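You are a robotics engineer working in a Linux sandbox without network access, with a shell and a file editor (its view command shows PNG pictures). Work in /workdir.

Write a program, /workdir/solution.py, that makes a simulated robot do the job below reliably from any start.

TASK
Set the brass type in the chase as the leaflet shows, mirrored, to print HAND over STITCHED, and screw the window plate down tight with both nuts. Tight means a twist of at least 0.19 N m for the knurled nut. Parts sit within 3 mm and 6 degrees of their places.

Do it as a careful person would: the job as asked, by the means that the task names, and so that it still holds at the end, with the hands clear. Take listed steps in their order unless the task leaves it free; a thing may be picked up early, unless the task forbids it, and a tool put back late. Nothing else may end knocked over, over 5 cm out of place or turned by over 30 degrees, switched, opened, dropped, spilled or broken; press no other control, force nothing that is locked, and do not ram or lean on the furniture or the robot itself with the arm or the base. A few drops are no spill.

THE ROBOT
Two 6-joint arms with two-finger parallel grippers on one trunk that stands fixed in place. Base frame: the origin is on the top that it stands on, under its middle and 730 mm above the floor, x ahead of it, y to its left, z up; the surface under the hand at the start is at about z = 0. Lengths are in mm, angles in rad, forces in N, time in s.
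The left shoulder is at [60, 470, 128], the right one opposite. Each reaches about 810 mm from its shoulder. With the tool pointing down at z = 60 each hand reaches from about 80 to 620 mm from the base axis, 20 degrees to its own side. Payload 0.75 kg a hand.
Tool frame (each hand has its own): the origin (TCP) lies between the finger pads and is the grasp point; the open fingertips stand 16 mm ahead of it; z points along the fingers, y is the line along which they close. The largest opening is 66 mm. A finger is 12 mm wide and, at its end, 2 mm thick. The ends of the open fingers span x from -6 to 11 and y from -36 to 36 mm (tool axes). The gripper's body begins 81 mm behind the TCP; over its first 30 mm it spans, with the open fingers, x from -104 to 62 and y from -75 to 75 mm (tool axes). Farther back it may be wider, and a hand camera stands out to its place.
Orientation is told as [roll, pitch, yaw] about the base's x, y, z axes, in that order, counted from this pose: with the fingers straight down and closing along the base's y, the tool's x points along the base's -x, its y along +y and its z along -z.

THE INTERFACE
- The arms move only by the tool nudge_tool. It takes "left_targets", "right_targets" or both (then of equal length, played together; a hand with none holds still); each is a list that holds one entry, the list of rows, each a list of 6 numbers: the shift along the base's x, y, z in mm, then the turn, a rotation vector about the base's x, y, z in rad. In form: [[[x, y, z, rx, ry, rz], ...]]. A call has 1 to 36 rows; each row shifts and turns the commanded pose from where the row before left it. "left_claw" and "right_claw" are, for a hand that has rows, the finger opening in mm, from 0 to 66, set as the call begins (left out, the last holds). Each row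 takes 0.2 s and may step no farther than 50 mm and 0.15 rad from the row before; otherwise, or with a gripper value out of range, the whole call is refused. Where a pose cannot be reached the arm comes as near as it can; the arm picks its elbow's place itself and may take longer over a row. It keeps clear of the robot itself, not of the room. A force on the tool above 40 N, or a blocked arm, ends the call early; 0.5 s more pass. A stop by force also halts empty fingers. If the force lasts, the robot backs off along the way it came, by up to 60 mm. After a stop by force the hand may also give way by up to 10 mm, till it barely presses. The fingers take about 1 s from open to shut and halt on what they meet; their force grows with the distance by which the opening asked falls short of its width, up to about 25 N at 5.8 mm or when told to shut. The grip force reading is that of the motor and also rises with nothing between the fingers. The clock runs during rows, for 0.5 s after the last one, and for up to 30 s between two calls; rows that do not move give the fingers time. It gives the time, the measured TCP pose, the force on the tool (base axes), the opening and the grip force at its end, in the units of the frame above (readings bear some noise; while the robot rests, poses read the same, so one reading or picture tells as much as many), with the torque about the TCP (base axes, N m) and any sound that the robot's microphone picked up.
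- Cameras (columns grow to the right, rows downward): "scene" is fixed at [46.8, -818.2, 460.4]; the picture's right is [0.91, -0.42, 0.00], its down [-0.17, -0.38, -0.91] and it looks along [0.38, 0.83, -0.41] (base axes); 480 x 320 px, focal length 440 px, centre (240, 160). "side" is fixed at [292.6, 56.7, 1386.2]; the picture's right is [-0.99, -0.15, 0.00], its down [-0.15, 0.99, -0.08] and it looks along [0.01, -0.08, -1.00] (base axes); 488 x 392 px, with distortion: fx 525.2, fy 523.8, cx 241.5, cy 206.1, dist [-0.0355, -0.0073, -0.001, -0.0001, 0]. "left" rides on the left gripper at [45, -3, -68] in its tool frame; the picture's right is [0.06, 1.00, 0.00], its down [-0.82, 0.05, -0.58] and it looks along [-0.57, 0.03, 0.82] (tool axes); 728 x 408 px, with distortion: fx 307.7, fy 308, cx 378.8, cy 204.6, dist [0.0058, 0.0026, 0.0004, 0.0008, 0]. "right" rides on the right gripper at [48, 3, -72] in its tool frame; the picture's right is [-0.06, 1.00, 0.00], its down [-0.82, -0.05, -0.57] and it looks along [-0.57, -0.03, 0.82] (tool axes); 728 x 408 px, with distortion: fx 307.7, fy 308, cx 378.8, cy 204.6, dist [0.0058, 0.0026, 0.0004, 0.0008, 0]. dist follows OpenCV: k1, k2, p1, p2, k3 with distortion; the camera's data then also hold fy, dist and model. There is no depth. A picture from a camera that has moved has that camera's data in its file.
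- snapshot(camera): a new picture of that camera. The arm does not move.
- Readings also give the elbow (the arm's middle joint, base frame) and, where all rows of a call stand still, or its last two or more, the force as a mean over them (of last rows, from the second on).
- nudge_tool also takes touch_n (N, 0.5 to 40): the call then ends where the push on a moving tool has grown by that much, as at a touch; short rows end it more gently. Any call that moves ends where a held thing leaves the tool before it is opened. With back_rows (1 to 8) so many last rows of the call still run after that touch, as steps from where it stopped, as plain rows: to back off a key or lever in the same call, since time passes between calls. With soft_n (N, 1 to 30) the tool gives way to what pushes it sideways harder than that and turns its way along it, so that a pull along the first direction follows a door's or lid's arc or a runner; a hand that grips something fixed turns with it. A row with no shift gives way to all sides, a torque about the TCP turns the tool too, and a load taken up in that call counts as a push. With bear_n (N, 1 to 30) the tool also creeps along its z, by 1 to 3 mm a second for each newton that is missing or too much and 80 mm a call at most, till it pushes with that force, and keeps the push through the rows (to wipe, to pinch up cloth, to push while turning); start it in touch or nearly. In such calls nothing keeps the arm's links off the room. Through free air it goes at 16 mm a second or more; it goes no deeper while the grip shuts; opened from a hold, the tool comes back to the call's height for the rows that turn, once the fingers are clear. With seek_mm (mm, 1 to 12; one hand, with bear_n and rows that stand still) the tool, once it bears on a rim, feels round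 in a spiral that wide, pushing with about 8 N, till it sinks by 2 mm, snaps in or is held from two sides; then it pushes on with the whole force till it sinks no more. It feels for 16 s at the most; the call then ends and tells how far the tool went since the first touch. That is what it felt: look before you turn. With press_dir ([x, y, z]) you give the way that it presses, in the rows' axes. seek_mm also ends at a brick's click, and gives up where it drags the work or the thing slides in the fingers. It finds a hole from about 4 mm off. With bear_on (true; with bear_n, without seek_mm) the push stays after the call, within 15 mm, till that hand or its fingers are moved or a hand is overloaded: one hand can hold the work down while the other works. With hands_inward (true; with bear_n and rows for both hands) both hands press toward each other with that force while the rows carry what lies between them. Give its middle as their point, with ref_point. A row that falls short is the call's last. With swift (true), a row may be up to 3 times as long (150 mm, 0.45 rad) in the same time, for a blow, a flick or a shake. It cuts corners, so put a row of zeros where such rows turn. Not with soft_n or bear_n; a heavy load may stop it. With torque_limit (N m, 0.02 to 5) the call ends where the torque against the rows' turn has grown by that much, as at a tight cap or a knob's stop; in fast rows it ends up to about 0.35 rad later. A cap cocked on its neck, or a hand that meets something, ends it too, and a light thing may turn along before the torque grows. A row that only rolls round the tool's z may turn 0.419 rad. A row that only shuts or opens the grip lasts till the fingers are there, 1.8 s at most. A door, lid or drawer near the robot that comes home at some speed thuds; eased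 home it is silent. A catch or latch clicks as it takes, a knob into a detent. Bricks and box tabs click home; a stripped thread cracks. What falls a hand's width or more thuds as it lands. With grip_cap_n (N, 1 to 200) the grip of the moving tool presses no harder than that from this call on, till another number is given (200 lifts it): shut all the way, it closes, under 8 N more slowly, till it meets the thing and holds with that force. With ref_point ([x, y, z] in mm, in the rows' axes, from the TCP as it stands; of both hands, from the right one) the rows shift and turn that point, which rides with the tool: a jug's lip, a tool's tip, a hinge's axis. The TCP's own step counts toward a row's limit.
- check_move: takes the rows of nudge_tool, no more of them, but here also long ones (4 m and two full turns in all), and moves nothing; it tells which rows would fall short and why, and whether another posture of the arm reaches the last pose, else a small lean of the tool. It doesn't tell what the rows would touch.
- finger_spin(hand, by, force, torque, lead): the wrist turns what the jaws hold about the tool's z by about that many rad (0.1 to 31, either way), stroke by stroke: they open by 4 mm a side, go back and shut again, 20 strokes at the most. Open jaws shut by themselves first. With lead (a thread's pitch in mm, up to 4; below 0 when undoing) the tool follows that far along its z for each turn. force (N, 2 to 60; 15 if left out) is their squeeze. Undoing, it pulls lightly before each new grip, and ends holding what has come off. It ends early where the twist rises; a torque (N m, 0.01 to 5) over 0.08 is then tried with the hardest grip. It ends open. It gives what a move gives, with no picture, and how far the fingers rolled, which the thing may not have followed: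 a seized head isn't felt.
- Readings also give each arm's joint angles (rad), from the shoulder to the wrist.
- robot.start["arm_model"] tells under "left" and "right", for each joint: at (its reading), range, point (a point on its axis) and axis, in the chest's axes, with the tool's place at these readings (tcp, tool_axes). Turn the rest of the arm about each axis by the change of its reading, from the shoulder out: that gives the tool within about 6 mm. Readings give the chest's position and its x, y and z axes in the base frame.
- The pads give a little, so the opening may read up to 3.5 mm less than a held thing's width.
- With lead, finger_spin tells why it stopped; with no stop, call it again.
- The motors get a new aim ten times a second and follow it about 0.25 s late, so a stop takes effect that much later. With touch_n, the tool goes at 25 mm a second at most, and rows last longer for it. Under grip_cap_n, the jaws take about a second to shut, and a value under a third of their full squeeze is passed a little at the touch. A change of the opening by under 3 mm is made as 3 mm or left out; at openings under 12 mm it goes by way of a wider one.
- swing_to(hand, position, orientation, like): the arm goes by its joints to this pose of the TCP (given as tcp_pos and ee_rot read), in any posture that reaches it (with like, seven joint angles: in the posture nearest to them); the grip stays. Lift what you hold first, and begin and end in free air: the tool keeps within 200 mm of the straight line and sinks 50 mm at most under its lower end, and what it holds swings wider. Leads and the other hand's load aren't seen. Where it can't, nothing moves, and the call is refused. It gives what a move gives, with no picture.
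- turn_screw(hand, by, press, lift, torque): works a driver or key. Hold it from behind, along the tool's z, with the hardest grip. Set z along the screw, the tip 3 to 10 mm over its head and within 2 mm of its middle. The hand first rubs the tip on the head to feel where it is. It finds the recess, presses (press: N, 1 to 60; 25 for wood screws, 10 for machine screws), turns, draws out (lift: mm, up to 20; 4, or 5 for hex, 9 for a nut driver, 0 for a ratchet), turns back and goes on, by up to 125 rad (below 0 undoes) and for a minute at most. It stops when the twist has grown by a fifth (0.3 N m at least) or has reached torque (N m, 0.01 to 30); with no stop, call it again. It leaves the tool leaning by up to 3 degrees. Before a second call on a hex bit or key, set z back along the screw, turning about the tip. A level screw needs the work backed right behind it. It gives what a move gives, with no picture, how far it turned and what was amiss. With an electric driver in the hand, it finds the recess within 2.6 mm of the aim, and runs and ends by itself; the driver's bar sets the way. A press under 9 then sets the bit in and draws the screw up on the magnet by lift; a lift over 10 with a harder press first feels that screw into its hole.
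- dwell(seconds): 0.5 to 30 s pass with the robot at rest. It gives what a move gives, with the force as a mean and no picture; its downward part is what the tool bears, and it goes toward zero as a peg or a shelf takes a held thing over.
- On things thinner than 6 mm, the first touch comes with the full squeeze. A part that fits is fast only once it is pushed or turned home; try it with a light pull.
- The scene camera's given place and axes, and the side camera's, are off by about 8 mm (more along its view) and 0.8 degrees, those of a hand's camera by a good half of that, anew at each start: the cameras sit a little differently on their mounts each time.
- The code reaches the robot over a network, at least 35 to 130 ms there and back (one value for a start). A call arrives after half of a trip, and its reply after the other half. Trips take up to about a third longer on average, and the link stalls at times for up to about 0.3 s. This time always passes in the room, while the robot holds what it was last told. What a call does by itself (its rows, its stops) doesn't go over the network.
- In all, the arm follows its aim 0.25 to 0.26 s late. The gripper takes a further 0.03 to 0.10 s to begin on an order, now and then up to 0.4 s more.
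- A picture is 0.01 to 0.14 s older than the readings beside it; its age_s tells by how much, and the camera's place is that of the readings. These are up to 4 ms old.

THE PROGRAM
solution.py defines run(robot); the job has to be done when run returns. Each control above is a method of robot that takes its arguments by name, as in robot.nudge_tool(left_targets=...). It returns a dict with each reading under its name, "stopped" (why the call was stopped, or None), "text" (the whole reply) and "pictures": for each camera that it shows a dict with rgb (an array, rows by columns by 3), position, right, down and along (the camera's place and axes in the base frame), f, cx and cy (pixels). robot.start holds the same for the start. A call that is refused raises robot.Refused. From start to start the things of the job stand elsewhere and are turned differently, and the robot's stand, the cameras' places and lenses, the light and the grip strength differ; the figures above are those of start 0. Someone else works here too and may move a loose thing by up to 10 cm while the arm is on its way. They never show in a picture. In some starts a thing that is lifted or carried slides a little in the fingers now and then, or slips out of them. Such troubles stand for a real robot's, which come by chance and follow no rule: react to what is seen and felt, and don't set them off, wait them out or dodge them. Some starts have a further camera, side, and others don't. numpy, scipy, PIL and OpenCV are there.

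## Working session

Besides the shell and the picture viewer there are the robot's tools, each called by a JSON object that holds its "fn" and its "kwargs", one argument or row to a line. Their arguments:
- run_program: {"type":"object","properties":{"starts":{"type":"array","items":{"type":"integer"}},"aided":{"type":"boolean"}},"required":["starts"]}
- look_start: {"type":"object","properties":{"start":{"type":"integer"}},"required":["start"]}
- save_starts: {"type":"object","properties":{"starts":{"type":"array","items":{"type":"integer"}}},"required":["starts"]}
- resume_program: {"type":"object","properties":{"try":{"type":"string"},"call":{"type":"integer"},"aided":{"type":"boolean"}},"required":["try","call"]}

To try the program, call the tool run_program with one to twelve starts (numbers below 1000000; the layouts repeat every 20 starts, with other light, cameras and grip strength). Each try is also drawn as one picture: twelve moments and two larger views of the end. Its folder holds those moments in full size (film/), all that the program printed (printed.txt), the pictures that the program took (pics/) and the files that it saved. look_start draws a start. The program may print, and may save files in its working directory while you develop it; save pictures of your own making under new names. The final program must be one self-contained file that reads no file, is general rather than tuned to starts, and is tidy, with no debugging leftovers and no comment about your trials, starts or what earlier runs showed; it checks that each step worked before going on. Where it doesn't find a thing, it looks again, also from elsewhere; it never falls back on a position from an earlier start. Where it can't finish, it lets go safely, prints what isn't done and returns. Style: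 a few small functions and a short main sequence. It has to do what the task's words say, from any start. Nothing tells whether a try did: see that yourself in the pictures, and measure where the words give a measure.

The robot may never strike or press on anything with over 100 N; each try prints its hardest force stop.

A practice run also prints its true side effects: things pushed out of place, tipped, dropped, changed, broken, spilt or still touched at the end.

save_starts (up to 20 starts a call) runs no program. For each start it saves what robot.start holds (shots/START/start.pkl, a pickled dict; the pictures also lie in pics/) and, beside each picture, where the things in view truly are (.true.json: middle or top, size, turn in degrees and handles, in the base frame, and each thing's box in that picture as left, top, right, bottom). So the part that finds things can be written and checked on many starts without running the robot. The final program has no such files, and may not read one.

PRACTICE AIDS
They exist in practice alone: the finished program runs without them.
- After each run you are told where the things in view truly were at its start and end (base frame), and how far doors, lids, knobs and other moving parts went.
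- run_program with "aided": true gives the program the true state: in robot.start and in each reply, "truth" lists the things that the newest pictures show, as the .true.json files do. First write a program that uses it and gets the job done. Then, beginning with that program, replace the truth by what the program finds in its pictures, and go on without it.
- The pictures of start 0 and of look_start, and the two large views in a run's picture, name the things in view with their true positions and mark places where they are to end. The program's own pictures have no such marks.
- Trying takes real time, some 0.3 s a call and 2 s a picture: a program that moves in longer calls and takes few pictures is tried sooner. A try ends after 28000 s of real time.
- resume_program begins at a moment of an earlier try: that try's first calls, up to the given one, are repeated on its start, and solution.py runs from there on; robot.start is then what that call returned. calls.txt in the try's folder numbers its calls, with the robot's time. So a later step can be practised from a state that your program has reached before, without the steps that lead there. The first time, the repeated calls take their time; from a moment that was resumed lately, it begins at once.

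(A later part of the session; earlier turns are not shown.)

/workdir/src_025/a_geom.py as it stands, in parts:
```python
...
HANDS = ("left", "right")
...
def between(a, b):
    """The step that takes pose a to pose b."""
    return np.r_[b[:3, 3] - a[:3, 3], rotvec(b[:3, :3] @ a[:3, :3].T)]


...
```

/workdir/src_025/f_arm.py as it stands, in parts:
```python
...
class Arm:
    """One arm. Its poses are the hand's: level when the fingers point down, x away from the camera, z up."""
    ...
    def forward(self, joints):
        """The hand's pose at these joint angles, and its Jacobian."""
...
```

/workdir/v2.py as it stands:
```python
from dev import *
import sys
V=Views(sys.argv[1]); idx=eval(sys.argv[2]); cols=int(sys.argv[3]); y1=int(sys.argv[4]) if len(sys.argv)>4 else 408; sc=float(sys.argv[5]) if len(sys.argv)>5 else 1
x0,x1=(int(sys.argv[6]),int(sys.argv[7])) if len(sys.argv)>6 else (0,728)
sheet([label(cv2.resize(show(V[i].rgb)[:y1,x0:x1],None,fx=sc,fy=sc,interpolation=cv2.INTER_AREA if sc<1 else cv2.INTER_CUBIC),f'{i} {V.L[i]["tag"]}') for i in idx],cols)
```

{"fn": "run_program", "kwargs": {
  "starts": [0,2],
  "aided": true
}}

```text
start 0: the program ran to its end; ended at 277 s after 191 calls; force stops 0; side effects: none; picture: runs/026_start0/film.png
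truly, at the start (base frame, mm): type chase middle [337.0, -60.0, 29.0], turned -91.0 degrees; letter a block middle [290.0, 284.0, 27.0], turned 79.0 degrees; letter c block middle [426.0, 287.0, 27.0], turned 152.0 degrees; letter d block middle [344.0, 149.0, 27.0], turned 27.0 degrees; letter d block middle [458.0, -35.0, 27.0], turned 97.0 degrees; letter e block middle [338.0, 267.0, 27.0], turned 74.0 degrees; letter h block middle [454.0, 221.0, 27.0], turned 38.0 degrees; letter h block middle [459.0, 134.0, 27.0], turned -179.0 degrees; letter i block middle [400.0, 153.0, 27.0], turned 56.0 degrees; letter n block middle [457.0, -105.0, 27.0], turned 82.0 degrees; letter s block middle [291.0, -241.0, 27.0], turned 60.0 degrees; letter t block middle [382.0, -406.0, 27.0], turned 31.0 degrees; letter t block middle [384.0, -344.0, 27.0], turned -80.0 degrees; blank spacing block middle [421.0, -116.0, 25.0], turned -124.0 degrees; blank spacing block middle [451.0, -243.0, 25.0], turned -134.0 degrees; lozenge block middle [427.0, -363.0, 27.0], turned -58.0 degrees
truly, at the end (base frame, mm): type chase middle [337.0, -60.0, 29.0], turned -91.0 degrees; letter a block middle [290.0, 284.0, 27.0], turned 79.0 degrees; letter c block middle [426.0, 287.0, 27.0], turned 152.0 degrees; letter d block middle [344.0, 149.0, 27.0], turned 27.0 degrees; letter d block middle [458.0, -35.0, 27.0], turned 97.0 degrees; letter e block middle [338.0, 267.0, 27.0], turned 74.0 degrees; letter h block middle [454.0, 221.0, 27.0], turned 38.0 degrees; letter h block middle [355.0, -83.0, 37.0], turned 88.0 degrees; letter i block middle [400.0, 153.0, 27.0], turned 56.0 degrees; letter n block middle [457.0, -105.0, 27.0], turned 82.0 degrees; letter s block middle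 [291.0, -241.0, 27.0], turned 60.0 degrees; letter t block middle [382.0, -406.0, 27.0], turned 31.0 degrees; letter t block middle [384.0, -344.0, 27.0], turned -80.0 degrees; blank spacing block middle [419.0, -114.0, 25.0], turned -112.0 degrees; blank spacing block middle [354.0, -113.0, 35.0], turned 89.0 degrees; lozenge block middle [427.0, -363.0, 27.0], turned -58.0 degrees
0] 0.93
  pick left cost 0.47 direct 1 lean None op 28 hold [ -3.3  -0.   27.8   0.  -20.   -0. ]
   held v43 op 12.8 off [-0.3 -0.1  0.9 -0.   0.  -0.5]
    v44 [ 1.5 -5.6 37.9 -6.4  0.3  3. ] q 0.85 0.89/273 C [337.2 -52.4  35.9 -92.8] F [-8 10 -2]
    v45 [-5.2 -3.3 10.5 -6.4  1.   0.1] q 0.94 0.80/205 C [337.8 -52.8  35.9 -92.6] F [  7 -12   0]
    v46 [ 1.5  0.  -1.   0.1 -0.1 -0.4] q 0.97 0.86/201 C [338.6 -52.4  35.1 -92.4] F [ 8 -8 -1]
    v47 None q 0.00 0.84/381 C [336.5 -51.8  35.9 -92.6] F [ 0 -1 -1]
   IN PLACE True [ 0.4  0.  -0.3  0.1 -0.3 -0.4] q 0.95/136
== A 3  t=162 view 48 real 284 cpu 23
  sight v48 A [280 285  25  78] 0.92 -> A [288 291  27  78] 0.85
  sight v49 A [288 291  27  78] 0.85 -> A [286 286  26  78] 0.90
  sight v50 A [286 286  26  78] 0.90 -> A [287 291  27  79] 0.84
  sight v51 A [287 291  27  79] 0.84 -> A [286 286  26  79] 0.90
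  sight v52 A [286 286  26  79] 0.90 -> A [287 291  27  79] 0.84
  sight v53 A [287 291  27  79] 0.84 -> A [286 286  26  79] 0.90
  sight v54 A [286 286  26  79] 0.90 -> A [287 292  27  79] 0.85
  sight v55 A [287 292  27  79] 0.85 -> A [287 286  26  79] 0.90
  sight v56 A [287 286  26  79] 0.90 -> A [288 292  26  79] 0.85
  sight v57 A [288 292  26  79] 0.85 -> A [286 286  26  79] 0.90
  sight v58 A [286 286  26  79] 0.90 -> A [287 291  27  79] 0.84
  sight v59 A [287 291  27  79] 0.84 -> A [286 286  27  79] 0.90
  sight v60 A [286 286  27  79] 0.90 -> A [287 291  27  79] 0.85
  sight v61 A [287 291  27  79] 0.85 -> A [286 286  27  78] 0.90
  sight v62 A [286 286  27  78] 0.90 -> A [287 292  27  79] 0.85
  sight v63 A [287 292  27  79] 0.85 -> A [286 286  27  79] 0.90
  sight v64 A [286 286  27  79] 0.90 -> A [287 291  27  79] 0.85
  sight v65 A [287 291  27  79] 0.85 -> A [286 286  26  78] 0.90
  sight v66 A [286 286  26  78] 0.90 -> A [288 291  27  79] 0.85
  sight v67 A [288 291  27  79] 0.85 -> A [286 286  26  78] 0.90
  sight v68 A [286 286  26  78] 0.90 -> A [287 291  27  79] 0.84
  sight v69 A [287 291  27  79] 0.84 -> A [286 286  27  78] 0.90
  sight v70 A [286 286  27  78] 0.90 -> A [287 291  27  79] 0.86
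  sight v71 A [287 291  27  79] 0.86 -> A [286 286  27  78] 0.90
  sight v72 A [286 286  27  78] 0.90 -> A [287 292  27  79] 0.85
Not done: the A block was not found within reach. Still to mount: A block, N block, D block, lozenge, blank, S block, T block, I block, T block, C block, H block, E block, D block, plate, nut, nut.
   TROUBLE None
END t=276 calls 118 views 73 real 436 cpu 32

start 2: the program ran to its end; ended at 978 s after 1483 calls; force stops 5, the hardest at 56 N; side effects: none; picture: runs/026_start2/film.png
truly, at the start (base frame, mm): type chase middle [250.0, 46.0, 29.0], turned -90.0 degrees; letter a block middle [239.0, 294.0, 27.0], turned 102.0 degrees; letter c block middle [346.0, 305.0, 27.0], turned 70.0 degrees; letter d block middle [350.0, 258.0, 27.0], turned -167.0 degrees; letter d block middle [192.0, 234.0, 27.0], turned 21.0 degrees; letter e block middle [203.0, 424.0, 7.0], turned -103.0 degrees; letter h block middle [187.0, 394.0, 27.0], turned -148.0 degrees; letter h block middle [379.0, 176.0, 27.0], turned 8.0 degrees; letter i block middle [317.0, 28.0, 27.0], turned 173.0 degrees; letter n block middle [327.0, -105.0, 27.0], turned 70.0 degrees; letter s block middle [376.0, -118.0, 27.0], turned -177.0 degrees; letter t block middle [316.0, -289.0, 27.0], turned 2.0 degrees; letter t block middle [332.0, -229.0, 27.0], turned 40.0 degrees; blank spacing block middle [189.0, -162.0, 25.0], turned -80.0 degrees; blank spacing block middle [348.0, 122.0, 25.0], turned 136.0 degrees; lozenge block middle [235.0, -188.0, 27.0], turned -123.0 degrees
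truly, at the end (base frame, mm): type chase middle [258.0, 23.0, 29.0], turned -93.0 degrees; letter a block middle [276.0, 14.0, 37.0], turned -93.0 degrees; letter c block middle [240.0, 31.0, 37.0], turned -93.0 degrees; letter d block middle [277.0, 43.0, 37.0], turned -94.0 degrees; letter d block middle [243.0, 75.0, 37.0], turned -94.0 degrees; letter e block middle [242.0, 60.0, 37.0], turned -94.0 degrees; letter h block middle [241.0, 46.0, 37.0], turned 86.0 degrees; letter h block middle [275.0, -1.0, 37.0], turned -93.0 degrees; letter i block middle [239.0, 1.0, 37.0], turned 87.0 degrees; letter n block middle [276.0, 29.0, 37.0], turned -94.0 degrees; letter s block middle [237.0, -29.0, 37.0], turned -93.0 degrees; letter t block middle [240.0, 16.0, 37.0], turned -93.0 degrees; letter t block middle [238.0, -14.0, 37.0], turned -93.0 degrees; blank spacing block middle [273.0, -31.0, 35.0], turned 87.0 degrees; blank spacing block middle [279.0, 74.0, 35.0], turned 86.0 degrees; lozenge block middle [278.0, 58.0, 37.0], turned 86.0 degrees
3] q 0.95/133
== plate 16  t=859 view 214 real 1694 cpu 67
  sight v214 plate [140  46  39  90] 0.69 -> plate [146  50  33  90] 0.79
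  pick left cost 0.01 direct 1 lean None op 66 hold [ 3.5 -0.  13.5  0.  -0.   0. ]
   held v217 op 57.4 off [-1.1  0.1 -0.6 -0.7  0.4 -0.1]
    v218 [-1.6 -2.9 42.2 -0.1  0.3  0.3] q 0.40 0.83/290 C [255.1  23.8  30.4 -93.7] F [ 1 -2  1]
    v219 [ -2.2   2.2  22.2 -10.3  -0.9   0. ] q 0.49 0.75/319 C [256.1  23.4  32.4 -93.6] F [-4  6 -2]
    v220 [ 0.3  1.   1.6  1.1 -1.  -0. ] q 0.71 0.83/365 C [256.9  24.8  31.3 -93.4] F [ 0  1 16]
    v221 None q 0.00 0.80/414 C [254.7  24.3  31.1 -93.7] F [ 0  0 -3]
   IN PLACE True [ 0.9  0.7  0.8  0.3  0.3 -0.1] q 0.70/197
== nut 17  t=885 view 222 real 1770 cpu 70
  sight v222 nut~0.1 [ 126 -315   10  -95] 0.98 -> nut~0.0 [ 132 -322   11   -8] 0.95
  pick right cost 1.27 direct 1 lean None op 40 hold [ -7.5   0.    8.8  -0.  -58.3   0. ]
   TROUBLE stopped in row 1 (right hand): the force on the tool passed its limit at 47 N (the readings are from after the stop); the commanded pose is now the measured one
  sight v224 nut~0.0 [ 132 -322   11   -8] 0.95 -> nut~0.0 [ 131 -322   11    0] 0.97
  pick right cost 2.25 direct 1 lean None op 40 hold [   7.4    0.     8.8  -86.8    0.  -157.7]
   TROUBLE stopped in row 1 (right hand): the force on the tool passed its limit at 47 N (the readings are from after the stop); the commanded pose is now the measured one
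  sight v226 nut~0.0 [ 131 -322   11    0] 0.97 -> nut~0.0 [ 132 -321   11    0] 0.97
  pick right cost 3.25 direct 1 lean None op 40 hold [   7.4   -0.     8.8  -86.8   -0.  -157.7]
   TROUBLE stopped in row 3 (right hand): the force on the tool passed its limit at 40 N (the readings are from after the stop); the commanded pose is now the measured one
  sight v228 nut~0.0 [ 132 -321   11    0] 0.97 -> nut~0.0 [ 131 -322   11    0] 0.95
  pick right cost 4.25 direct 1 lean None op 40 hold [  7.4   0.    8.8  86.9   0.  157.6]
   TROUBLE stopped in row 1 (right hand): the force on the tool passed its limit at 56 N (the readings are from after the stop); the commanded pose is now the measured one
  sight v230 nut~0.0 [ 131 -322   11    0] 0.95 -> None
  SEARCH ['nut'] near [ 82.4 334.1   7.4] view 231
  SEARCH ['nut'] near [ 84.5 331.5  10.4] view 232
  SEARCH ['nut'] near [ 83.3 335.5   8.5] view 233
Not done: the nut was not found within reach. Still to mount: nut, nut.
   TROUBLE None
END t=978 calls 524 views 234 real 1964 cpu 82
```

```bash
cd /workdir && cat runs/026_start2/printed.txt | cut -c1-200 | head -330
```

```text
survey chase [240.5  46.8  28.   -2.3   1.8 -90.5] free 85
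  nut~0.6 [  82  334    7 -180] 0.99
  H [ 177  391   26 -147] 0.86
  ?~0.0 [194 421   0 127] 0.92
  D [182 230  24  21] 0.89
  C [339 299  27  70] 0.91
  D [ 343  252   26 -169] 0.86
  H [372 174  24   8] 0.89
  I [308  26  27  -8] 0.92
  N [ 317 -108   28   70] 0.96
  _ [345 120  12 136] 0.95
  A [232 294  23 102] 0.94
  nut~0.1 [ 126 -315   10  -95] 0.98
  T [ 308 -285   33    3] 0.89
  S [ 369 -116   25 -176] 0.94
  T [ 325 -229   21   40] 0.91
  * [ 269 -203   21   73] 0.94
  _ [ 183 -162   17   99] 0.95
  * [ 228 -187   21   58] 0.95
  plate [140  46  39  90] 0.69
== _ 0  t=37 view 20 real 81 cpu 16
  sight v20 _ [ 183 -162   17   99] 0.95 -> _ [ 188 -164   23  100] 0.91
  pick right cost 0.15 direct 1 lean None op 28 hold [ 0.7  0.  24.9  0.   0.   0. ]
   held v23 op 12.7 off [-0.4 -0.   0.3  0.4  0.4 -0. ]
    v24 [-9.  -9.8 37.8 -8.  -2.4 -0.3] q 0.80 0.87/194 C [249.7  46.6  33.7 -90.1] F [0 1 1]
    v25 [-6.8 -5.1  8.3 -7.   0.2  0. ] q 0.82 0.86/164 C [250.5  46.3  33.9 -90.2] F [-4 -6 -2]
    v26 [-6.6 -2.5  9.5 -6.6 -0.  -0.1] q 0.82 0.84/162 C [250.5  45.6  34.1 -90.2] F [-3 -7 -2]
    v27 [-0.3 -0.3 -1.1 -0.1  0.2  0.3] q 0.73 0.88/149 C [250.8  44.9  33.5 -90.3] F [ 4  7 -1]
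    v28 None q 0.00 0.88/218 C [249.   46.5  33.6 -90.1] F [-1 -1 -2]
   IN PLACE True [-0.3 -0.4 -1.   0.1 -0.1 -0.1] q 0.90/89
== * 1  t=82 view 29 real 149 cpu 18
  sight v29 * [ 269 -203   21   73] 0.94 -> * [ 275 -203   24 -106] 0.97
  pick right cost 0.15 direct 1 lean None op 28 hold [ 0.7  0.  27.3  0.   0.   0. ]
   held v32 op 12.7 off [-0.4  0.  -1.9  0.3  0.1  0.3]
    v33 [-7.9 -5.2 43.4 -6.9 -0.2  0.2] q 0.84 0.86/211 C [249.6  46.2  33.6 -90.1] F [-4 -8 -2]
    v34 [-4.9 -5.1  6.8 -7.3  0.8  0.3] q 1.00 0.85/178 C [250.4  47.   33.6 -90.2] F [1 1 2]
    v35 [-7.4 -6.   6.4 -7.1 -0.3 -0. ] q 0.94 0.83/178 C [250.2  47.1  33.9 -90.2] F [-1  0  1]
    v36 [-5.6 -2.4  8.4 -7.  -0.3  0.1] q 0.97 0.85/186 C [250.4  47.4  33.8 -90.3] F [-3 -8 -2]
    v37 [-0.5  0.2 -0.7  0.1 -0.4  0.4] q 0.94 0.90/180 C [250.5  45.8  33.2 -90.3] F [3 7 0]
    v38 None q 0.00 0.80/276 C [249.   46.2  33.1 -90. ] F [ 0 -1 -3]
   IN PLACE True [-1.3 -0.4 -0.5 -0.3 -1.   0.2] q 0.77/115
== H 2  t=116 view 39 real 209 cpu 19
  sight v39 H [372 174  24   8] 0.89 -> H [ 376  176   24 -171] 0.95
  pick left cost 0.02 direct 1 lean None op 28 hold [ 0.7 -0.  27.3  0.   0.   0. ]
   held v42 op 12.9 off [ 0.5  0.1 -0.3 -0.4 -0.4  0. ]
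    v43 [-4.  -2.3 44.1 -6.   2.2  0.5] q 0.62 0.77/234 C [247.4  46.9  33.1 -90.5] F [-3  6 -1]
    v44 [-3.4 -5.   9.5 -7.2  1.4 -0.4] q 0.92 0.76/204 C [248.6  49.8  33.  -90. ] F [ 3 -8 -1]
    v45 [-1.2 -0.2 -1.   0.  -0.8 -0.2] q 0.77 0.81/217 C [249.1  48.8  32.2 -90. ] F [ 4 -7 -2]
    v46 None q 0.00 0.80/364 C [247.2  48.2  32.4 -90.3] F [ 0  0 -3]
   IN PLACE True [-2.4 -0.3 -0.6 -0.6 -0.1 -0. ] q 0.80/127
== A 3  t=151 view 47 real 277 cpu 21
  sight v47 A [232 294  23 102] 0.94 -> A [235 293  24 102] 0.92
  pick left cost 0.13 direct 1 lean None op 28 hold [ 0.7  0.  27.3  0.   0.  -0. ]
   held v51 op 12.7 off [-0.4  0.1  1.6 -0.4 -0.2  0.1]
    v52 [-9.9 -4.2 43.1 -6.8  0.   0.1] q 0.79 0.82/276 C [247.3  47.4  33.4 -90.3] F [-3  6 -2]
    v53 [-7.3 -5.  10.8 -6.7  0.5 -0.3] q 0.90 0.72/237 C [248.2  47.9  33.  -90.1] F [-1  0 -3]
    v54 [-7.5 -4.8 11.7 -6.8 -0.2 -0.2] q 0.95 0.73/243 C [248.5  47.6  33.2 -90.1] F [ 2 -4 -2]
    v55 [ 0.1 -0.3 -0.8 -0.  -0.8 -0.1] q 0.76 0.83/266 C [249.1  48.   32.3 -90. ] F [ 3 -7  0]
    v56 None q 0.00 0.81/428 C [246.9  47.9  32.6 -90.3] F [ 0  0 -2]
   IN PLACE True [-0.6 -0.4 -0.1 -0.7 -0.8 -0.3] q 0.77/113
== N 4  t=195 view 57 real 353 cpu 22
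  sight v57 N [ 325 -107   24   69] 0.94 -> N [ 325 -106   25   70] 0.83
  pick right cost 0.32 direct 1 lean None op 28 hold [ 1.2 -0.  26.5 -0.  10.   0. ]
   held v60 op 12.7 off [ 1.3 -0.  -1.5  0.1 -0.2  0.5]
    v61 [-11.3  -7.8  42.2  -7.1  -1.9  -0.2] q 0.75 0.90/351 C [250.1  46.6  32.8 -90.1] F [-4 -8 -2]
    v62 [-5.8 -3.2 12.3 -6.8  0.2  0.2] q 0.89 0.83/345 C [250.9  46.   33.  -90.2] F [ 4  9 -2]
    v63 [ 0.5 -0.2  1.5 -0.2  0.2  0. ] q 0.95 0.81/312 C [251.1  45.3  32.3 -90.2] F [4 8 0]
    v64 None q 0.00 0.85/479 C [249.5  46.6  32.5 -90. ] F [-1  0 -2]
   IN PLACE True [ 0.8 -0.1 -1.  -0.4 -0.9 -0.2] q 0.85/117
== D 5  t=228 view 65 real 411 cpu 24
  sight v65 D [ 347  259   23 -167] 0.94 -> D [ 346  256   24 -167] 0.91
  pick left cost 0.11 direct 1 lean None op 28 hold [ 0.7  0.  27.3  0.   0.   0. ]
   held v69 op 12.7 off [-1.5  0.1  0.  -0.5  0.2  0.4]
    v70 [-5.2 -2.5 45.1 -5.4  2.2  0.3] q 0.79 0.79/324 C [246.6  47.1  33.3 -90.3] F [-3  6 -2]
    v71 [-7.3 -3.7  9.1 -6.5  0.6 -0.4] q 0.86 0.74/316 C [248.6  46.9  33.2 -90. ] F [ 0 -2  2]
    v72 [ 0.6  0.2 -0.9 -0.2 -0.4 -0.1] q 0.78 0.83/364 C [249.   47.8  32.5 -89.8] F [ 4 -6 -1]
    v73 None q 0.00 0.86/572 C [246.7  47.2  32.7 -90.2] F [-1  1 -2]
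   IN PLACE True [ 0.2 -0.2 -0.3 -0.2 -0.7 -0.1] q 0.88/122
== * 6  t=260 view 74 real 478 cpu 25
  sight v74 * [ 232 -188   24   58] 0.82 -> * [ 232 -189   25 -123] 0.87
  pick right cost 0.44 direct 1 lean None op 28 hold [ 1.2  0.  26.5  0.  10.  -0. ]
   held v77 op 12.7 off [ 0.3  0.  -0.6 -0.2 -0.3 -0.4]
    v78 [-9.9 -7.6 39.5 -7.4 -2.4 -0.3] q 0.78 0.92/413 C [250.5  46.6  32.5 -89.7] F [-4 -8 -2]
    v79 [-6.5 -3.5 11.7 -6.6 -0.1  0.3] q 0.70 0.84/379 C [251.1  45.9  32.6 -90. ] F [ 5 11 -1]
    v80 [-1.1 -0.1  0.5 -0.4  0.1  0.1] q 0.76 0.81/351 C [251.1  45.2  31.7 -90. ] F [ 5 10  0]
    v81 None q 0.00 0.90/592 C [250.   46.4  32.2 -89.8] F [-2 -1 -3]
   IN PLACE True [-0.1 -0.2 -1.2 -0.2 -0.7 -0.5] q 0.69/106
== _ 7  t=291 view 82 real 528 cpu 27
  sight v82 _ [345 121  25 -44] 0.92 -> _ [345 122  24 136] 0.92
  pick left cost 0.01 direct 1 lean None op 28 hold [ 0.7 -0.  24.9  0.  -0.   0. ]
   held v85 op 12.7 off [-1.   0.  -0.9  0.3  0.1 -0.1]
    v86 [-7.5 -1.2 52.7 -5.2  3.9  0.9] q 0.65 0.84/399 C [246.9  46.8  34.1 -90.1] F [ 4 -6 -1]
    v87 [-2.9 -5.8  5.6 -6.7  0.8 -0.4] q 0.75 0.80/345 C [248.8  47.   33.6 -89.8] F [ 0  0 10]
    v88 [-5.  -3.7  8.5 -7.  -0.2  0. ] q 0.79 0.67/314 C [248.9  46.9  33.7 -89.8] F [ 4 -6 -2]
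    v89 [-5.4 -2.4 -2.5  0.5 -0.8  0. ] q 0.24 0.84/385 C [249.3  47.4  32.8 -89.7] F [ 5 -5 -2]
    v90 [-4.7 -2.2 -2.8 -0.2  1.   0.6] q 0.27 0.78/364 C [249.9  45.2  32.7 -90.1] F [-6 15  2]
    v91 [ 4.8 -2.3 -9.3 -0.3  2.2  0.4] q 0.32 0.64/294 C [251.6  47.1  33.4 -90.7] F [-5 15  2]
    v92 [-14.   -3.1   6.   -7.6  -0.4  -0. ] q 0.06 0.71/360 C [251.2  39.5  34.1 -90.8] F [1 0 1]
    v93 [-1.8  0.2 17.7 -6.4  0.5  0.3] q 0.68 0.73/392 C [250.9  39.8  34.1 -90.8] F [-4  4 -1]
    v94 [-5.9 -5.4  9.6 -7.   0.1  0.1] q 0.83 0.84/368 C [251.   39.9  33.9 -90.7] F [ 3 -6 -1]
    v95 [-5.2 -2.7 11.3 -6.8 -0.4 -0.4] q 0.83 0.71/355 C [251.1  39.8  34.  -90.8] F [ 0 -1 -2]
    v96 [-4.3 -1.6 -4.7  0.2  0.  -0. ] q 0.29 0.80/367 C [251.5  40.5  32.6 -90.7] F [ 3 -5 -1]
    v97 [-4.1 -1.7 -4.1 -0.2  1.1  0.2] q 0.26 0.79/363 C [252.1  39.   33.  -91. ] F [-5 15  1]
    v98 [-4.  -1.8 -4.1 -0.4  1.3  0.4] q 0.26 0.78/362 C [252.7  36.9  33.  -91.3] F [-5 15  0]
    v99 [-6.5 -2.9 11.3 -7.   0.   0.2] q 0.05 0.72/340 C [252.6  35.5  34.  -91.6] F [ 4 -6  0]
    v100 [-3.6 -1.7 -3.7  0.   0.3  0.6] q 0.30 0.82/383 C [254.8  32.8  32.9 -92.1] F [ 4 -2 -2]
    v101 [-4.  -1.8 -3.5 -0.3  1.1  0.7] q 0.22 0.81/381 C [255.3  30.8  33.1 -92.4] F [-6 15  1]
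    v102 [-3.8 -1.8 -3.5 -0.2  1.3  0.5] q 0.22 0.82/378 C [256.2  27.4  32.9 -92.9] F [-6 14  0]
  ASIDE v103 _ [340 120  25 -59] 1.00
  sight v104 _ [340 120  25 -59] 1.00 -> _ [336 118  24 120] 0.91
  pick left cost 0.01 direct 1 lean None op 28 hold [ 0.7  0.  24.9  0.  -0.   0. ]
   held v107 op 12.7 off [-0.5  0.1  0.4 -0.1  0.1 -0.4]
    v108 [-11.8  -2.6  42.7  -6.8   0.1   0.6] q 0.67 0.70/354 C [255.   24.1  34.3 -93.6] F [-2  3 -1]
    v109 [-5.7 -5.4  9.3 -6.8  0.3 -0.4] q 0.65 0.79/347 C [256.5  24.4  33.9 -93.4] F [0 0 1]
    v110 [-6.4 -2.5 10.9 -6.6 -0.1 -0.4] q 0.66 0.69/358 C [256.2  24.4  33.9 -93.4] F [ 2 -5 -1]
    v111 [ 0.4 -0.3 -0.1 -0.1 -0.4 -0.2] q 0.61 0.85/391 C [257.   24.9  33.  -93.3] F [ 4 -7 -1]
    v112 None q 0.00 0.87/625 C [254.5  24.5  33.1 -93.6] F [-1  1 -3]
   IN PLACE True [-0.4 -0.3 -0.8 -0.1 -0.5  0.2] q 0.92/73
== S 8  t=395 view 113 real 768 cpu 33
  sight v113 S [ 374 -120   24 -177] 0.77 -> S [ 373 -118   25 -177] 0.96
  pick right cost 0.21 direct 1 lean None op 28 hold [ -6.3   0.   27.3  -0.    0.  180. ]
   held v118 op 12.7 off [ 0.1  0.2  0.5 -0.1 -0.2  0.3]
    v119 [-10.   -7.7  46.2  -7.4  -0.9   0.1] q 0.75 0.76/321 C [257.4  21.2  30.9 -93.4] F [-3 -7 -1]
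    v120 [-4.  -1.8 10.1 -7.4 -0.8  0.5] q 0.75 0.76/261 C [258.5  22.1  31.1 -93.6] F [1 1 0]
    v121 [-0.4 -0.2 -1.  -0.1  0.4  0.4] q 0.61 0.81/240 C [258.8  21.3  30.2 -93.8] F [4 7 0]
    v122 None q 0.00 0.78/437 C [257.   20.7  30.1 -93.5] F [ 0  0 -4]
   IN PLACE True [-0.5 -0.3 -0.4  0.   0.6  1.3] q 0.70/98
== T 9  t=430 view 123 real 837 cpu 34
  sight v123 T [ 330 -231   23   39] 0.89 -> T [ 329 -229   25   40] 0.91
  pick right cost 0.33 direct 1 lean None op 28 hold [ 1.2  0.  26.5  0.  10.  -0. ]
   held v127 op 12.7 off [ 1.3  0.2 -0.8 -0.7 -0.2 -0.1]
    v128 [-8.5 -4.7 41.4 -7.1  3.6 -0.1] q 0.74 0.81/283 C [258.   23.3  32.6 -93.9] F [-2 -5 -1]
    v129 [-6.9 -4.1  8.6 -6.7  0.3  0. ] q 0.83 0.74/219 C [258.3  22.5  32.5 -94.1] F [-2 -6  0]
    v130 [-0.7  0.3  2.3  0.1 -0.6 -0.1] q 0.81 0.84/222 C [258.5  21.8  31.6 -94. ] F [2 6 1]
    v131 None q 0.00 0.75/350 C [256.5  23.4  32.2 -93.7] F [ 0  0 -3]
   IN PLACE True [ 0.  -0.   0.3  0.1 -0.6 -0.3] q 0.86/125
== I 10  t=457 view 132 real 888 cpu 36
  sight v132 I [308  26  27  -8] 0.92 -> I [314  29  24 173] 0.91
  sight v133 I [314  29  24 173] 0.91 -> I [314  29  25  -7] 0.97
  pick left cost 0.02 direct 1 lean None op 28 hold [ 0.7  0.  27.3  0.   0.   0. ]
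   held v137 op 12.7 off [ 0.5  0.1  0.7 -0.2 -0.8  0. ]
    v138 [-6.5 -4.6 43.9 -6.4  2.6  0.1] q 0.77 0.80/404 C [255.   24.4  31.2 -93.9] F [-1  3  0]
    v139 [-5.9 -4.9 11.9 -6.7  0.2 -0.5] q 0.78 0.76/321 C [256.6  24.3  31.2 -93.7] F [ 3 -7 -1]
    v140 [ 0.4  0.2 -0.5 -0.2 -0.3 -0.2] q 0.66 0.80/286 C [256.9  25.3  30.3 -93.5] F [ 1 -4  2]
    v141 None q 0.00 0.76/498 C [255.   24.6  30.6 -93.8] F [ 0  1 -4]
   IN PLACE True [ 0.4  0.2  0.2 -0.3 -1.1 -0.3] q 0.88/119
== T 11  t=510 view 142 real 980 cpu 40
  sight v142 T [ 313 -290   24    2] 0.86 -> T [ 315 -287   25    2] 0.85
  pick right cost 0.33 direct 1 lean None op 28 hold [ -6.3   0.   27.3  -0.    0.  180. ]
   held v145 op 12.9 off [ 0.4 -0.1 -0.3  0.3  0.1  0.4]
    v146 [-10.6  -7.5  42.3  -7.1  -0.5  -0.5] q 0.77 0.72/342 C [258.1  21.   31.4 -93.2] F [-4 -9 -3]
    v147 [-4.  -3.6 10.6 -7.1 -0.4  0.2] q 0.84 0.70/305 C [258.6  21.5  31.4 -93.4] F [4 8 0]
    v148 [-0.2 -0.3 -0.3 -0.3  0.6  0.3] q 0.68 0.79/312 C [258.9  20.7  31.  -93.6] F [ 4 10  0]
    v149 None q 0.00 0.79/496 C [257.4  20.3  30.9 -93.4] F [ 0  0 -3]
   IN PLACE True [ 0.1 -0.4 -0.3 -0.4 -0.4  0.4] q 0.83/82
== C 12  t=542 view 150 real 1042 cpu 42
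  sight v150 C [343 304  24  69] 0.90 -> C [343 303  25  70] 0.95
  pick left cost 0.06 direct 1 lean None op 28 hold [ 0.7  0.  27.3  0.   0.   0. ]
   TROUBLE the C block is not where it was
  sight v152 C [343 303  25  70] 0.95 -> None
  sight v153 C [356 237  26  67] 0.93 -> C [356 238  25  67] 0.96
  pick left cost 0.07 direct 1 lean None op 28 hold [ 0.7 -0.  27.3  0.  -0.  -0. ]
   held v156 op 12.7 off [-0.1 -0.  -1.3  0.3 -0.2 -0. ]
    v157 [-1.5 -2.1 43.4 -6.8  0.4  0.1] q 0.60 0.73/426 C [254.9  23.8  31.6 -93.7] F [-2  6 -1]
    v158 [-3.7 -2.3 13.9 -6.7  0.1  0. ] q 0.84 0.64/357 C [256.2  24.6  31.6 -93.4] F [-1  1 -3]
    v159 [ 0.4  0.3 -0.3 -0.1 -0.1  0.1] q 0.67 0.80/374 C [256.7  24.7  30.6 -93.3] F [ 4 -1  2]
    v160 None q 0.00 0.78/612 C [254.6  24.5  30.8 -93.7] F [-1  1 -3]
   IN PLACE True [ 0.1  0.1  0.5 -0.2 -0.8  0.1] q 0.85/119
== H 13  t=596 view 161 real 1139 cpu 44
  sight v161 H [ 181  394   24 -148] 0.80 -> ?~-0.1 [203 415   8 -91] 0.88
  sight v162 ?~-0.1 [203 415   8 -91] 0.88 -> ?~-0.0 [200 417   8 -76] 0.94
  sight v163 ?~-0.0 [200 417   8 -76] 0.94 -> ?~0.0 [199 416   5 168] 0.87
  pick left cost 5.67 direct 0 lean 0.5585053606381855 op 32 hold [ -8.8  -7.9  11.   79.6 -49.8 -49.8]
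   TROUBLE stopped in row 1 (left hand): the force on the tool passed its limit at 52 N (the readings are from after the stop); the commanded pose is now the measured one
  sight v166 H [185 388  27  33] 0.82 -> H [ 188  386   27 -142] 0.81
  sight v167 H [ 188  386   27 -142] 0.81 -> H [ 182  388   25 -142] 0.93
  pick left cost 3.21 direct 0 lean None op 28 hold [ 0.   3.5 27.3 -0.  -0.  90. ]
   held v171 op 13.9 off [-0.9 -0.   0.1  0.2  0.1  0.1]
  ASIDE v172 H [340  80  25 180] 1.00
  sight v173 H [340  80  25 180] 1.00 -> H [338  80  25 180] 0.95
  pick left cost 0.02 direct 1 lean None op 28 hold [ 0.7  0.  27.3  0.  -0.  -0. ]
   held v177 op 12.7 off [-0.5  0.   1.7 -0.1 -0.3 -0.2]
    v178 [-12.9  -3.4  45.4  -7.2   0.8  -0. ] q 0.72 0.71/404 C [254.6  23.9  32.1 -93.6] F [ 3 -6  0]
    v179 [-4.9 -3.5  9.8 -6.6  0.4 -0.3] q 0.83 0.67/376 C [256.   24.3  31.9 -93.4] F [ 1 -2  2]
    v180 [ 1.2 -0.2 -1.   0.1 -0.3 -0. ] q 0.88 0.75/383 C [256.7  25.   31.1 -93.3] F [ 4 -5  0]
    v181 None q 0.00 0.77/651 C [254.5  24.6  31.2 -93.6] F [ 0  0 -2]
   IN PLACE True [ 0.1 -0.2 -0.5  0.  -0.6  0.4] q 0.86/132
== E 14  t=713 view 182 real 1399 cpu 55
  sight v182 ?~-0.0 [198 417   6 174] 0.93 -> ?~-0.0 [ 199  418    7 -122] 0.93
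  pick left cost 3.25 direct 0 lean 0.0 op 37 hold [-11.   -3.5  11.   69.2 -69.4 -69.4]
   held v186 op 22.4 off [-0.8  0.4 -1.4 -0.3 -0.2  0. ]
  ASIDE v187 ?~0.0 [340  80  22  85] 1.00
  sight v188 ?~0.0 [340  80  22  85] 1.00 -> ?~-0.2 [339  76  24 118] 0.87
  pick left cost 1.66 direct 1 lean None op 28 hold [  0.   -9.3  19.8  53.  -53.   78.2]
   TROUBLE the block is not where it was
  sight v191 ?~-0.2 [339  76  24 118] 0.87 -> ?~-0.0 [ 340   77   27 -131] 0.89
  pick left cost 2.37 direct 1 lean None op 28 hold [  9.    0.   20.9  90.5   0.  155.6]
   held v195 op 18.6 off [-0.3 -0.3  0.4 -0.5  0.2 -2.2]
  ASIDE v196 ? [340  40  25 122] 1.00
  sight v197 ? [340  40  25 122] 1.00 -> E [329  40  26 -61] 0.93
  pick left cost 0.01 direct 1 lean None op 28 hold [ 0.7  0.  27.3  0.  -0.  -0. ]
   held v201 op 12.7 off [-1.1 -0.   1.2 -0.  -0.2 -0. ]
    v202 [-8.1 -4.4 44.  -7.1  0.1 -0.2] q 0.76 0.76/413 C [254.5  23.4  32.4 -93.5] F [ 4 -5  1]
    v203 [-4.2 -4.6  9.8 -6.7  0.6 -0.2] q 0.86 0.68/380 C [256.1  24.1  32.4 -93.3] F [ 0 -2  2]
    v204 [ 0.1 -0.2  0.1  0.  -0.5 -0.1] q 0.78 0.84/432 C [256.6  24.7  31.1 -93.2] F [ 4 -7 -1]
    v205 None q 0.00 0.79/691 C [254.1  24.1  31.1 -93.6] F [ 0  1 -4]
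   IN PLACE True [-0.7 -0.2  0.5  0.  -1.   0.3] q 0.79/130
== D 15  t=833 view 206 real 1630 cpu 65
  sight v206 D [188 232  28  22] 0.86 -> D [188 234  25  21] 0.95
  pick left cost 0.04 direct 1 lean None op 28 hold [ 0.7  0.  27.3  0.   0.   0. ]
   held v209 op 12.7 off [-0.7 -0.  -2.3  0.2 -0.2 -0.5]
    v210 [-7.8 -4.9 42.1 -6.8  0.1 -0.6] q 0.75 0.75/372 C [254.8  23.5  32.4 -93.4] F [-2  4  0]
    v211 [-5.6 -4.6  9.3 -6.6  0.4 -0.1] q 0.91 0.76/418 C [256.4  23.8  32.4 -93.2] F [1 0 2]
    v212 [ 1.3  0.2 -1.  -0.5 -0.3 -0.2] q 0.81 0.79/409 C [256.8  24.6  31.5 -93.1] F [ 4 -4  0]
    v213 None q 0.00 0.82/720 C [254.3  23.7  31.6 -93.4] F [ 0  0 -3]
   IN PLACE True [ 0.6  0.  -0.2 -0.1 -0.6 -0.3] q 0.95/133
== plate 16  t=859 view 214 real 1694 cpu 67
  sight v214 plate [140  46  39  90] 0.69 -> plate [146  50  33  90] 0.79
  pick left cost 0.01 direct 1 lean None op 66 hold [ 3.5 -0.  13.5  0.  -0.   0. ]
   held v217 op 57.4 off [-1.1  0.1 -0.6 -0.7  0.4 -0.1]
    v218 [-1.6 -2.9 42.2 -0.1  0.3  0.3] q 0.40 0.83/290 C [255.1  23.8  30.4 -93.7] F [ 1 -2  1]
    v219 [ -2.2   2.2  22.2 -10.3  -0.9   0. ] q 0.49 0.75/319 C [256.1  23.4  32.4 -93.6] F [-4  6 -2]
    v220 [ 0.3  1.   1.6  1.1 -1.  -0. ] q 0.71 0.83/365 C [256.9  24.8  31.3 -93.4] F [ 0  1 16]
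    v221 None q 0.00 0.80/414 C [254.7  24.3  31.1 -93.7] F [ 0  0 -3]
   IN PLACE True [ 0.9  0.7  0.8  0.3  0.3 -0.1] q 0.70/197
== nut 17  t=885 view 222 real 1770 cpu 70
  sight v222 nut~0.1 [ 126 -315   10  -95] 0.98 -> nut~0.0 [ 132 -322   11   -8] 0.95
  pick right cost 1.27 direct 1 lean None op 40 hold [ -7.5   0.    8.8  -0.  -58.3   0. ]
   TROUBLE stopped in row 1 (right hand): the force on the tool passed its limit at 47 N (the readings are from after the stop); the commanded pose is now the measured one
  sight v224 nut~0.0 [ 132 -322   11   -8] 0.95 -> nut~0.0 [ 131 -322   11    0] 0.97
  pick right cost 2.25 direct 1 lean None op 40 hold [   7.4    0.     8.8  -86.8    0.  -157.7]
   TROUBLE stopped in row 1 (right hand): the force on the tool passed its limit at 47 N (the readings are from after the stop); the commanded pose is now the measured one
  sight v226 nut~0.0 [ 131 -322   11    0] 0.97 -> nut~0.0 [ 132 -321   11    0] 0.97
  pick right cost 3.25 direct 1 lean None op 40 hold [   7.4   -0.     8.8  -86.8   -0.  -157.7]
   TROUBLE stopped in row 3 (right hand): the force on the tool passed its limit at 40 N (the readings are from after the stop); the commanded pose is now the measured one
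  sight v228 nut~0.0 [ 132 -321   11    0] 0.97 -> nut~0.0 [ 131 -322   11    0] 0.95
  pick right cost 4.25 direct 1 lean None op 40 hold [  7.4   0.    8.8  86.9   0.  157.6]
   TROUBLE stopped in row 1 (right hand): the force on the tool passed its limit at 56 N (the readings are from after the stop); the commanded pose is now the measured one
  sight v230 nut~0.0 [ 131 -322   11    0] 0.95 -> None
  SEARCH ['nut'] near [ 82.4 334.1   7.4] view 231
  SEARCH ['nut'] near [ 84.5 331.5  10.4] view 232
  SEARCH ['nut'] near [ 83.3 335.5   8.5] view 233
Not done: the nut was not found within reach. Still to mount: nut, nut.
   TROUBLE None
END t=978 calls 524 views 234 real 1964 cpu 82
```

View /workdir/runs/026_start2/film.png

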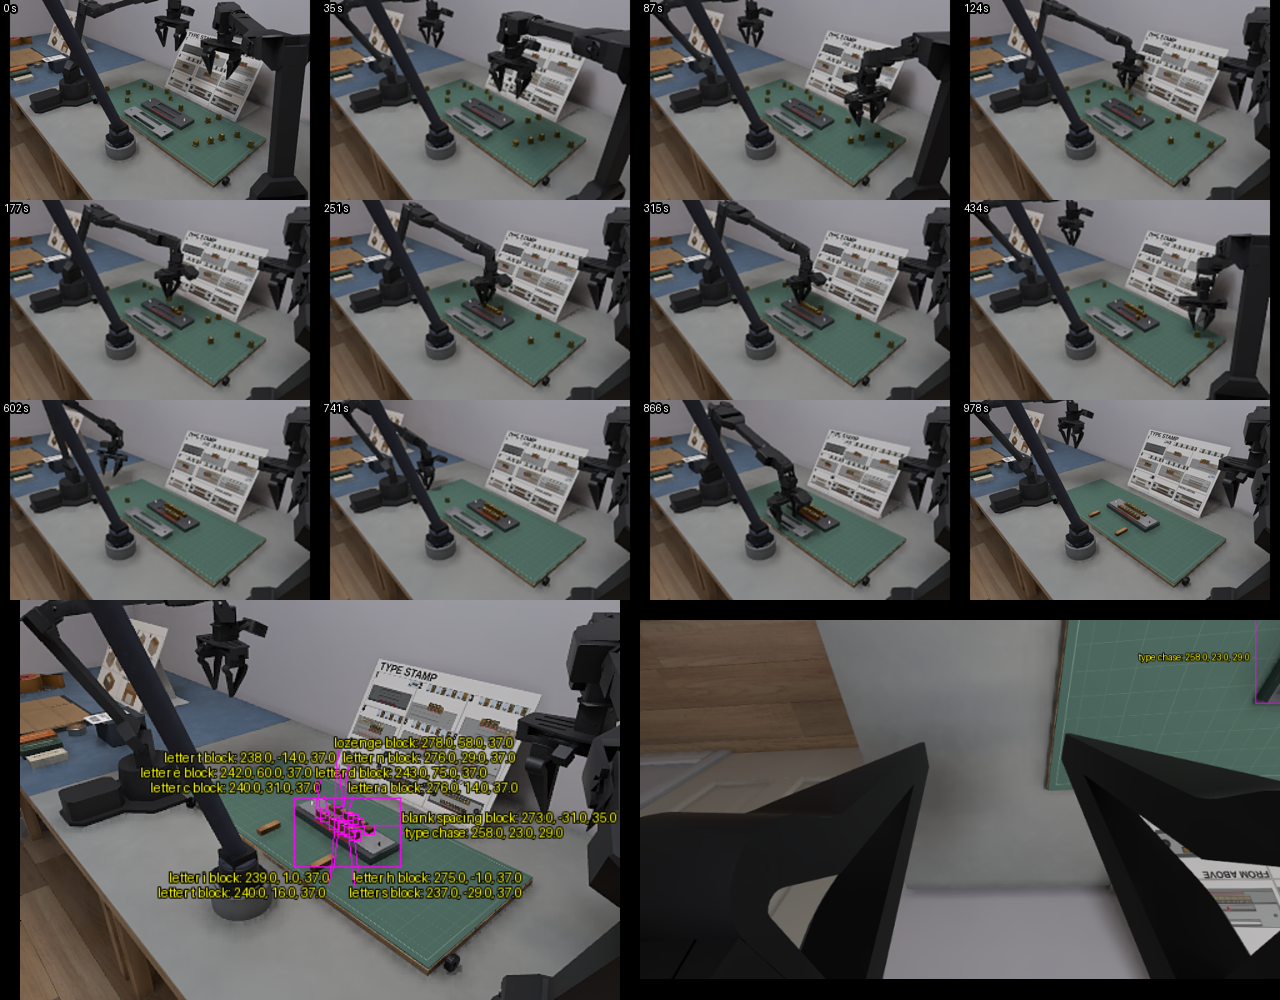

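```bash
cd /workdir && grep -n -i "stop" runs/026_start2/calls.txt | head -20; sed -n 1,5p runs/026_start2/calls.txt; ls runs/026_start2 runs/026_start2/film; python3 v2.py 026_start2 "[222,223,224,225,226,227,228,229,230]" 3 408 0.6
```

```text
1 2.2 s swing_to
2 2.3 s snapshot
3 4.4 s swing_to
4 4.5 s snapshot
5 6.1 s nudge_tool
runs/026_start2:
calls.txt
film
film.png
log.pkl
pics
printed.txt
reads.pkl
solution.py
states.pkl

runs/026_start2/film:
00_0s.png
01_35s.png
02_87s.png
03_124s.png
04_177s.png
05_251s.png
06_315s.png
07_434s.png
08_602s.png
09_741s.png
10_866s.png
11_978s.png
```

View /workdir/view/a.png

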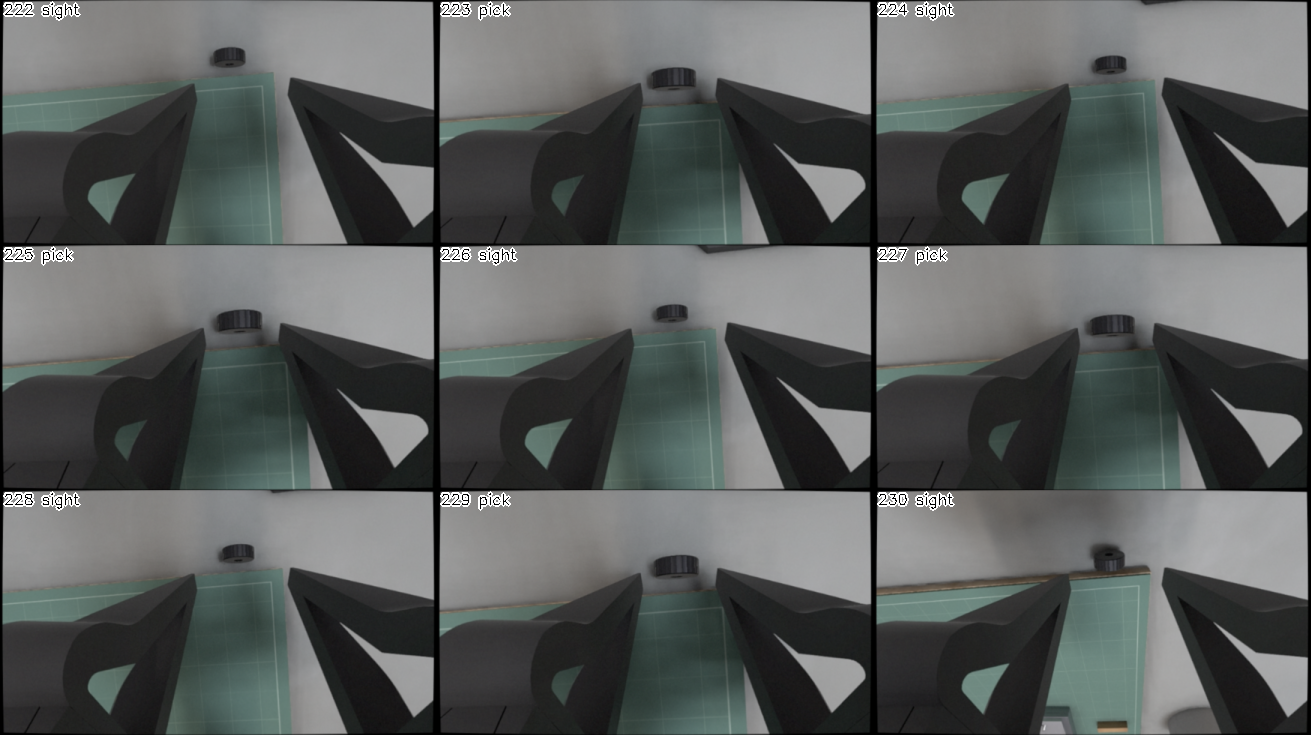

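```bash
cd /workdir && cat > /tmp/r.py <<'EOF'
from dev import *
import sys
run,t0,t1=sys.argv[1],float(sys.argv[2]),float(sys.argv[3])
R=pickle.load(open(glob.glob(f'runs/{run}*/reads.pkl')[0],'rb'))
st=pickle.load(open('shots/0/start.pkl','rb'))
class P: start=st
A={h:Arm(P,h) for h in HANDS}
np.set_printoptions(precision=2,suppress=True,linewidth=220)
for t,h,j,aj,F,M,J,op,fn in R:
    if t0<=t<=t1:
        p=A[h].forward(j)[0]; a=A[h].forward(aj)[0]
        print('%.1f'%t,h[0],fn[:7],'p',p[:3,3].round(),'z',p[:3,2].round(2),'x',p[:3,0].round(2),'j',j.round(2),'aim-',(between(p,a)[:3]).round().astype(int),'F',np.round(F).astype(int),'M',np.round(M,1),'op %.0f'%op)
EOF
cp /tmp/r.py rd.py; python3 rd.py 026_start2 885 915; python3 - <<'EOF'
import pickle
st=pickle.load(open('/workdir/shots/0/start.pkl','rb'))
print(st['arm_model']['right'])
EOF
```

```text
886.5 l push p [259.  19. 158.] z [0.03 0.01 1.  ] x [-0.07 -1.    0.01] j [ 1.14  0.5   1.09  0.03  1.56 -0.5 ] aim- [ 0  2 28] F [ 0  0 -3] M [-0.1 -0.1  0. ] op 66
888.5 l park p [233. 378. 247.] z [ 0.01 -0.01  1.  ] x [ 1.   -0.01 -0.01] j [ 0.49 -0.53  2.    0.    1.69  0.48] aim- [  26 -357  -61] F [ 4 -2  0] M [-0.  -0.1  0. ] op 66
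892.5 r push p [ 127. -278.   76.] z [0.02 0.53 0.85] x [ 0.03  0.85 -0.53] j [ 1.34  0.02  2.19 -0.11  1.48 -0.16] aim- [0 0 0] F [0 1 3] M [-0.1  0.1 -0. ] op 50
894.2 r push p [ 131. -303.   33.] z [0.02 0.53 0.85] x [ 0.03  0.85 -0.53] j [ 1.31  0.07  2.33 -0.13  1.29 -0.16] aim- [ 2 -1  0] F [0 1 2] M [-0.1  0.1 -0.1] op 40
895.6 r push p [ 133. -309.   24.] z [0.03 0.54 0.84] x [ 0.04  0.84 -0.54] j [ 1.29  0.1   2.35 -0.13  1.27 -0.16] aim- [ 3 -5 -6] F [-4  8 34] M [-0.   0.7 -0.1] op 40
896.5 r push p [ 132. -309.   24.] z [0.03 0.54 0.84] x [ 0.03  0.84 -0.54] j [ 1.29  0.09  2.35 -0.13  1.27 -0.16] aim- [  1  -6 -10] F [0 2 6] M [ 0.2  0.2 -0. ] op 40
899.3 r regain p [ 133. -311.  105.] z [0.03 0.56 0.83] x [ 0.04  0.83 -0.56] j [ 1.28 -0.1   2.24 -0.13  1.58 -0.2 ] aim- [-1  3  5] F [ 0 -1 -3] M [ 0.1 -0.   0. ] op 50
900.2 r regain p [ 134. -310.  106.] z [0.03 0.56 0.83] x [ 0.04  0.83 -0.56] j [ 1.28 -0.1   2.24 -0.13  1.58 -0.21] aim- [-1  1  4] F [1 1 0] M [-0.1  0.   0. ] op 50
901.7 r push p [ 132. -285.   77.] z [0.02 0.52 0.85] x [ 0.03  0.85 -0.53] j [ 1.31  0.    2.21 -0.11  1.47 -0.18] aim- [ 0 -1  0] F [2 0 2] M [-0.1 -0.  -0. ] op 50
903.5 r push p [ 133. -302.   33.] z [0.02 0.53 0.85] x [ 0.04  0.85 -0.53] j [ 1.29  0.07  2.33 -0.13  1.29 -0.16] aim- [ 0 -2  0] F [0 1 2] M [-0.1  0.1 -0. ] op 40
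904.9 r push p [ 133. -309.   24.] z [0.03 0.54 0.84] x [ 0.04  0.84 -0.54] j [ 1.29  0.09  2.35 -0.13  1.26 -0.16] aim- [ 1 -6 -6] F [ 0 10 34] M [-0.   0.8 -0.2] op 40
905.8 r push p [ 132. -309.   24.] z [0.03 0.54 0.84] x [ 0.04  0.84 -0.54] j [ 1.29  0.09  2.35 -0.13  1.26 -0.16] aim- [  3  -7 -10] F [1 1 8] M [ 0.2  0.2 -0.1] op 40
908.6 r regain p [ 132. -311.  105.] z [0.03 0.56 0.83] x [ 0.04  0.83 -0.56] j [ 1.29 -0.1   2.24 -0.13  1.58 -0.2 ] aim- [0 2 4] F [ 0 -1 -3] M [ 0.1 -0.   0. ] op 50
909.5 r regain p [ 132. -310.  107.] z [0.03 0.55 0.83] x [ 0.04  0.83 -0.55] j [ 1.29 -0.11  2.24 -0.13  1.58 -0.2 ] aim- [0 1 3] F [ 0 -1  0] M [-0.1  0.  -0. ] op 50
911.4 r push p [ 131. -287.   79.] z [0.02 0.53 0.85] x [ 0.03  0.85 -0.53] j [ 1.32 -0.01  2.22 -0.11  1.47 -0.17] aim- [ 1  2 -2] F [0 0 2] M [-0.1  0.   0. ] op 50
913.5 r push p [ 132. -304.   34.] z [0.02 0.53 0.85] x [ 0.03  0.85 -0.53] j [ 1.3   0.06  2.33 -0.13  1.29 -0.17] aim- [ 1  1 -1] F [0 0 2] M [-0.1  0.  -0. ] op 40
{'at': [0.64176, -0.13055, 0.0, 1.39312, 0.00052, 1.8888, 0.63897], 'range': [[-3.05433, 3.05433], [-1.81514, 1.22173], [0.0, 0.0], [0.03491, 3.10669], [-3.05433, 3.05433], [-1.8326, 2.19911], [-3.05433, 3.05433]], 'point': [[60.0, -470.0, -48.0], [60.0, -470.0, 0.0], [60.0, -470.0, 0.0], [76.0, -458.0, 305.2], [228.7, -343.9, 365.9], [305.0, -286.9, 396.2], [304.2, -287.5, 291.5]], 'axis': [[0.0, 0.0, 1.0], [-0.5986, 0.801, 0.0], [0.0, 0.0, 0.0], [-0.5986, 0.801, 0.0], [0.7633, 0.5704, 0.3033], [-0.5987, 0.8009, 0.0005], [-0.0081, -0.0054, -1.0]], 'slides': [False, False, False, False, False, False, False], 'tcp': [303.5, -288.0, 196.5], 'tool_axes': [[-1.0, -0.0022, 0.0073], [-0.0022, 1.0, -0.0054], [-0.0073, -0.0054, -1.0]]}
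```

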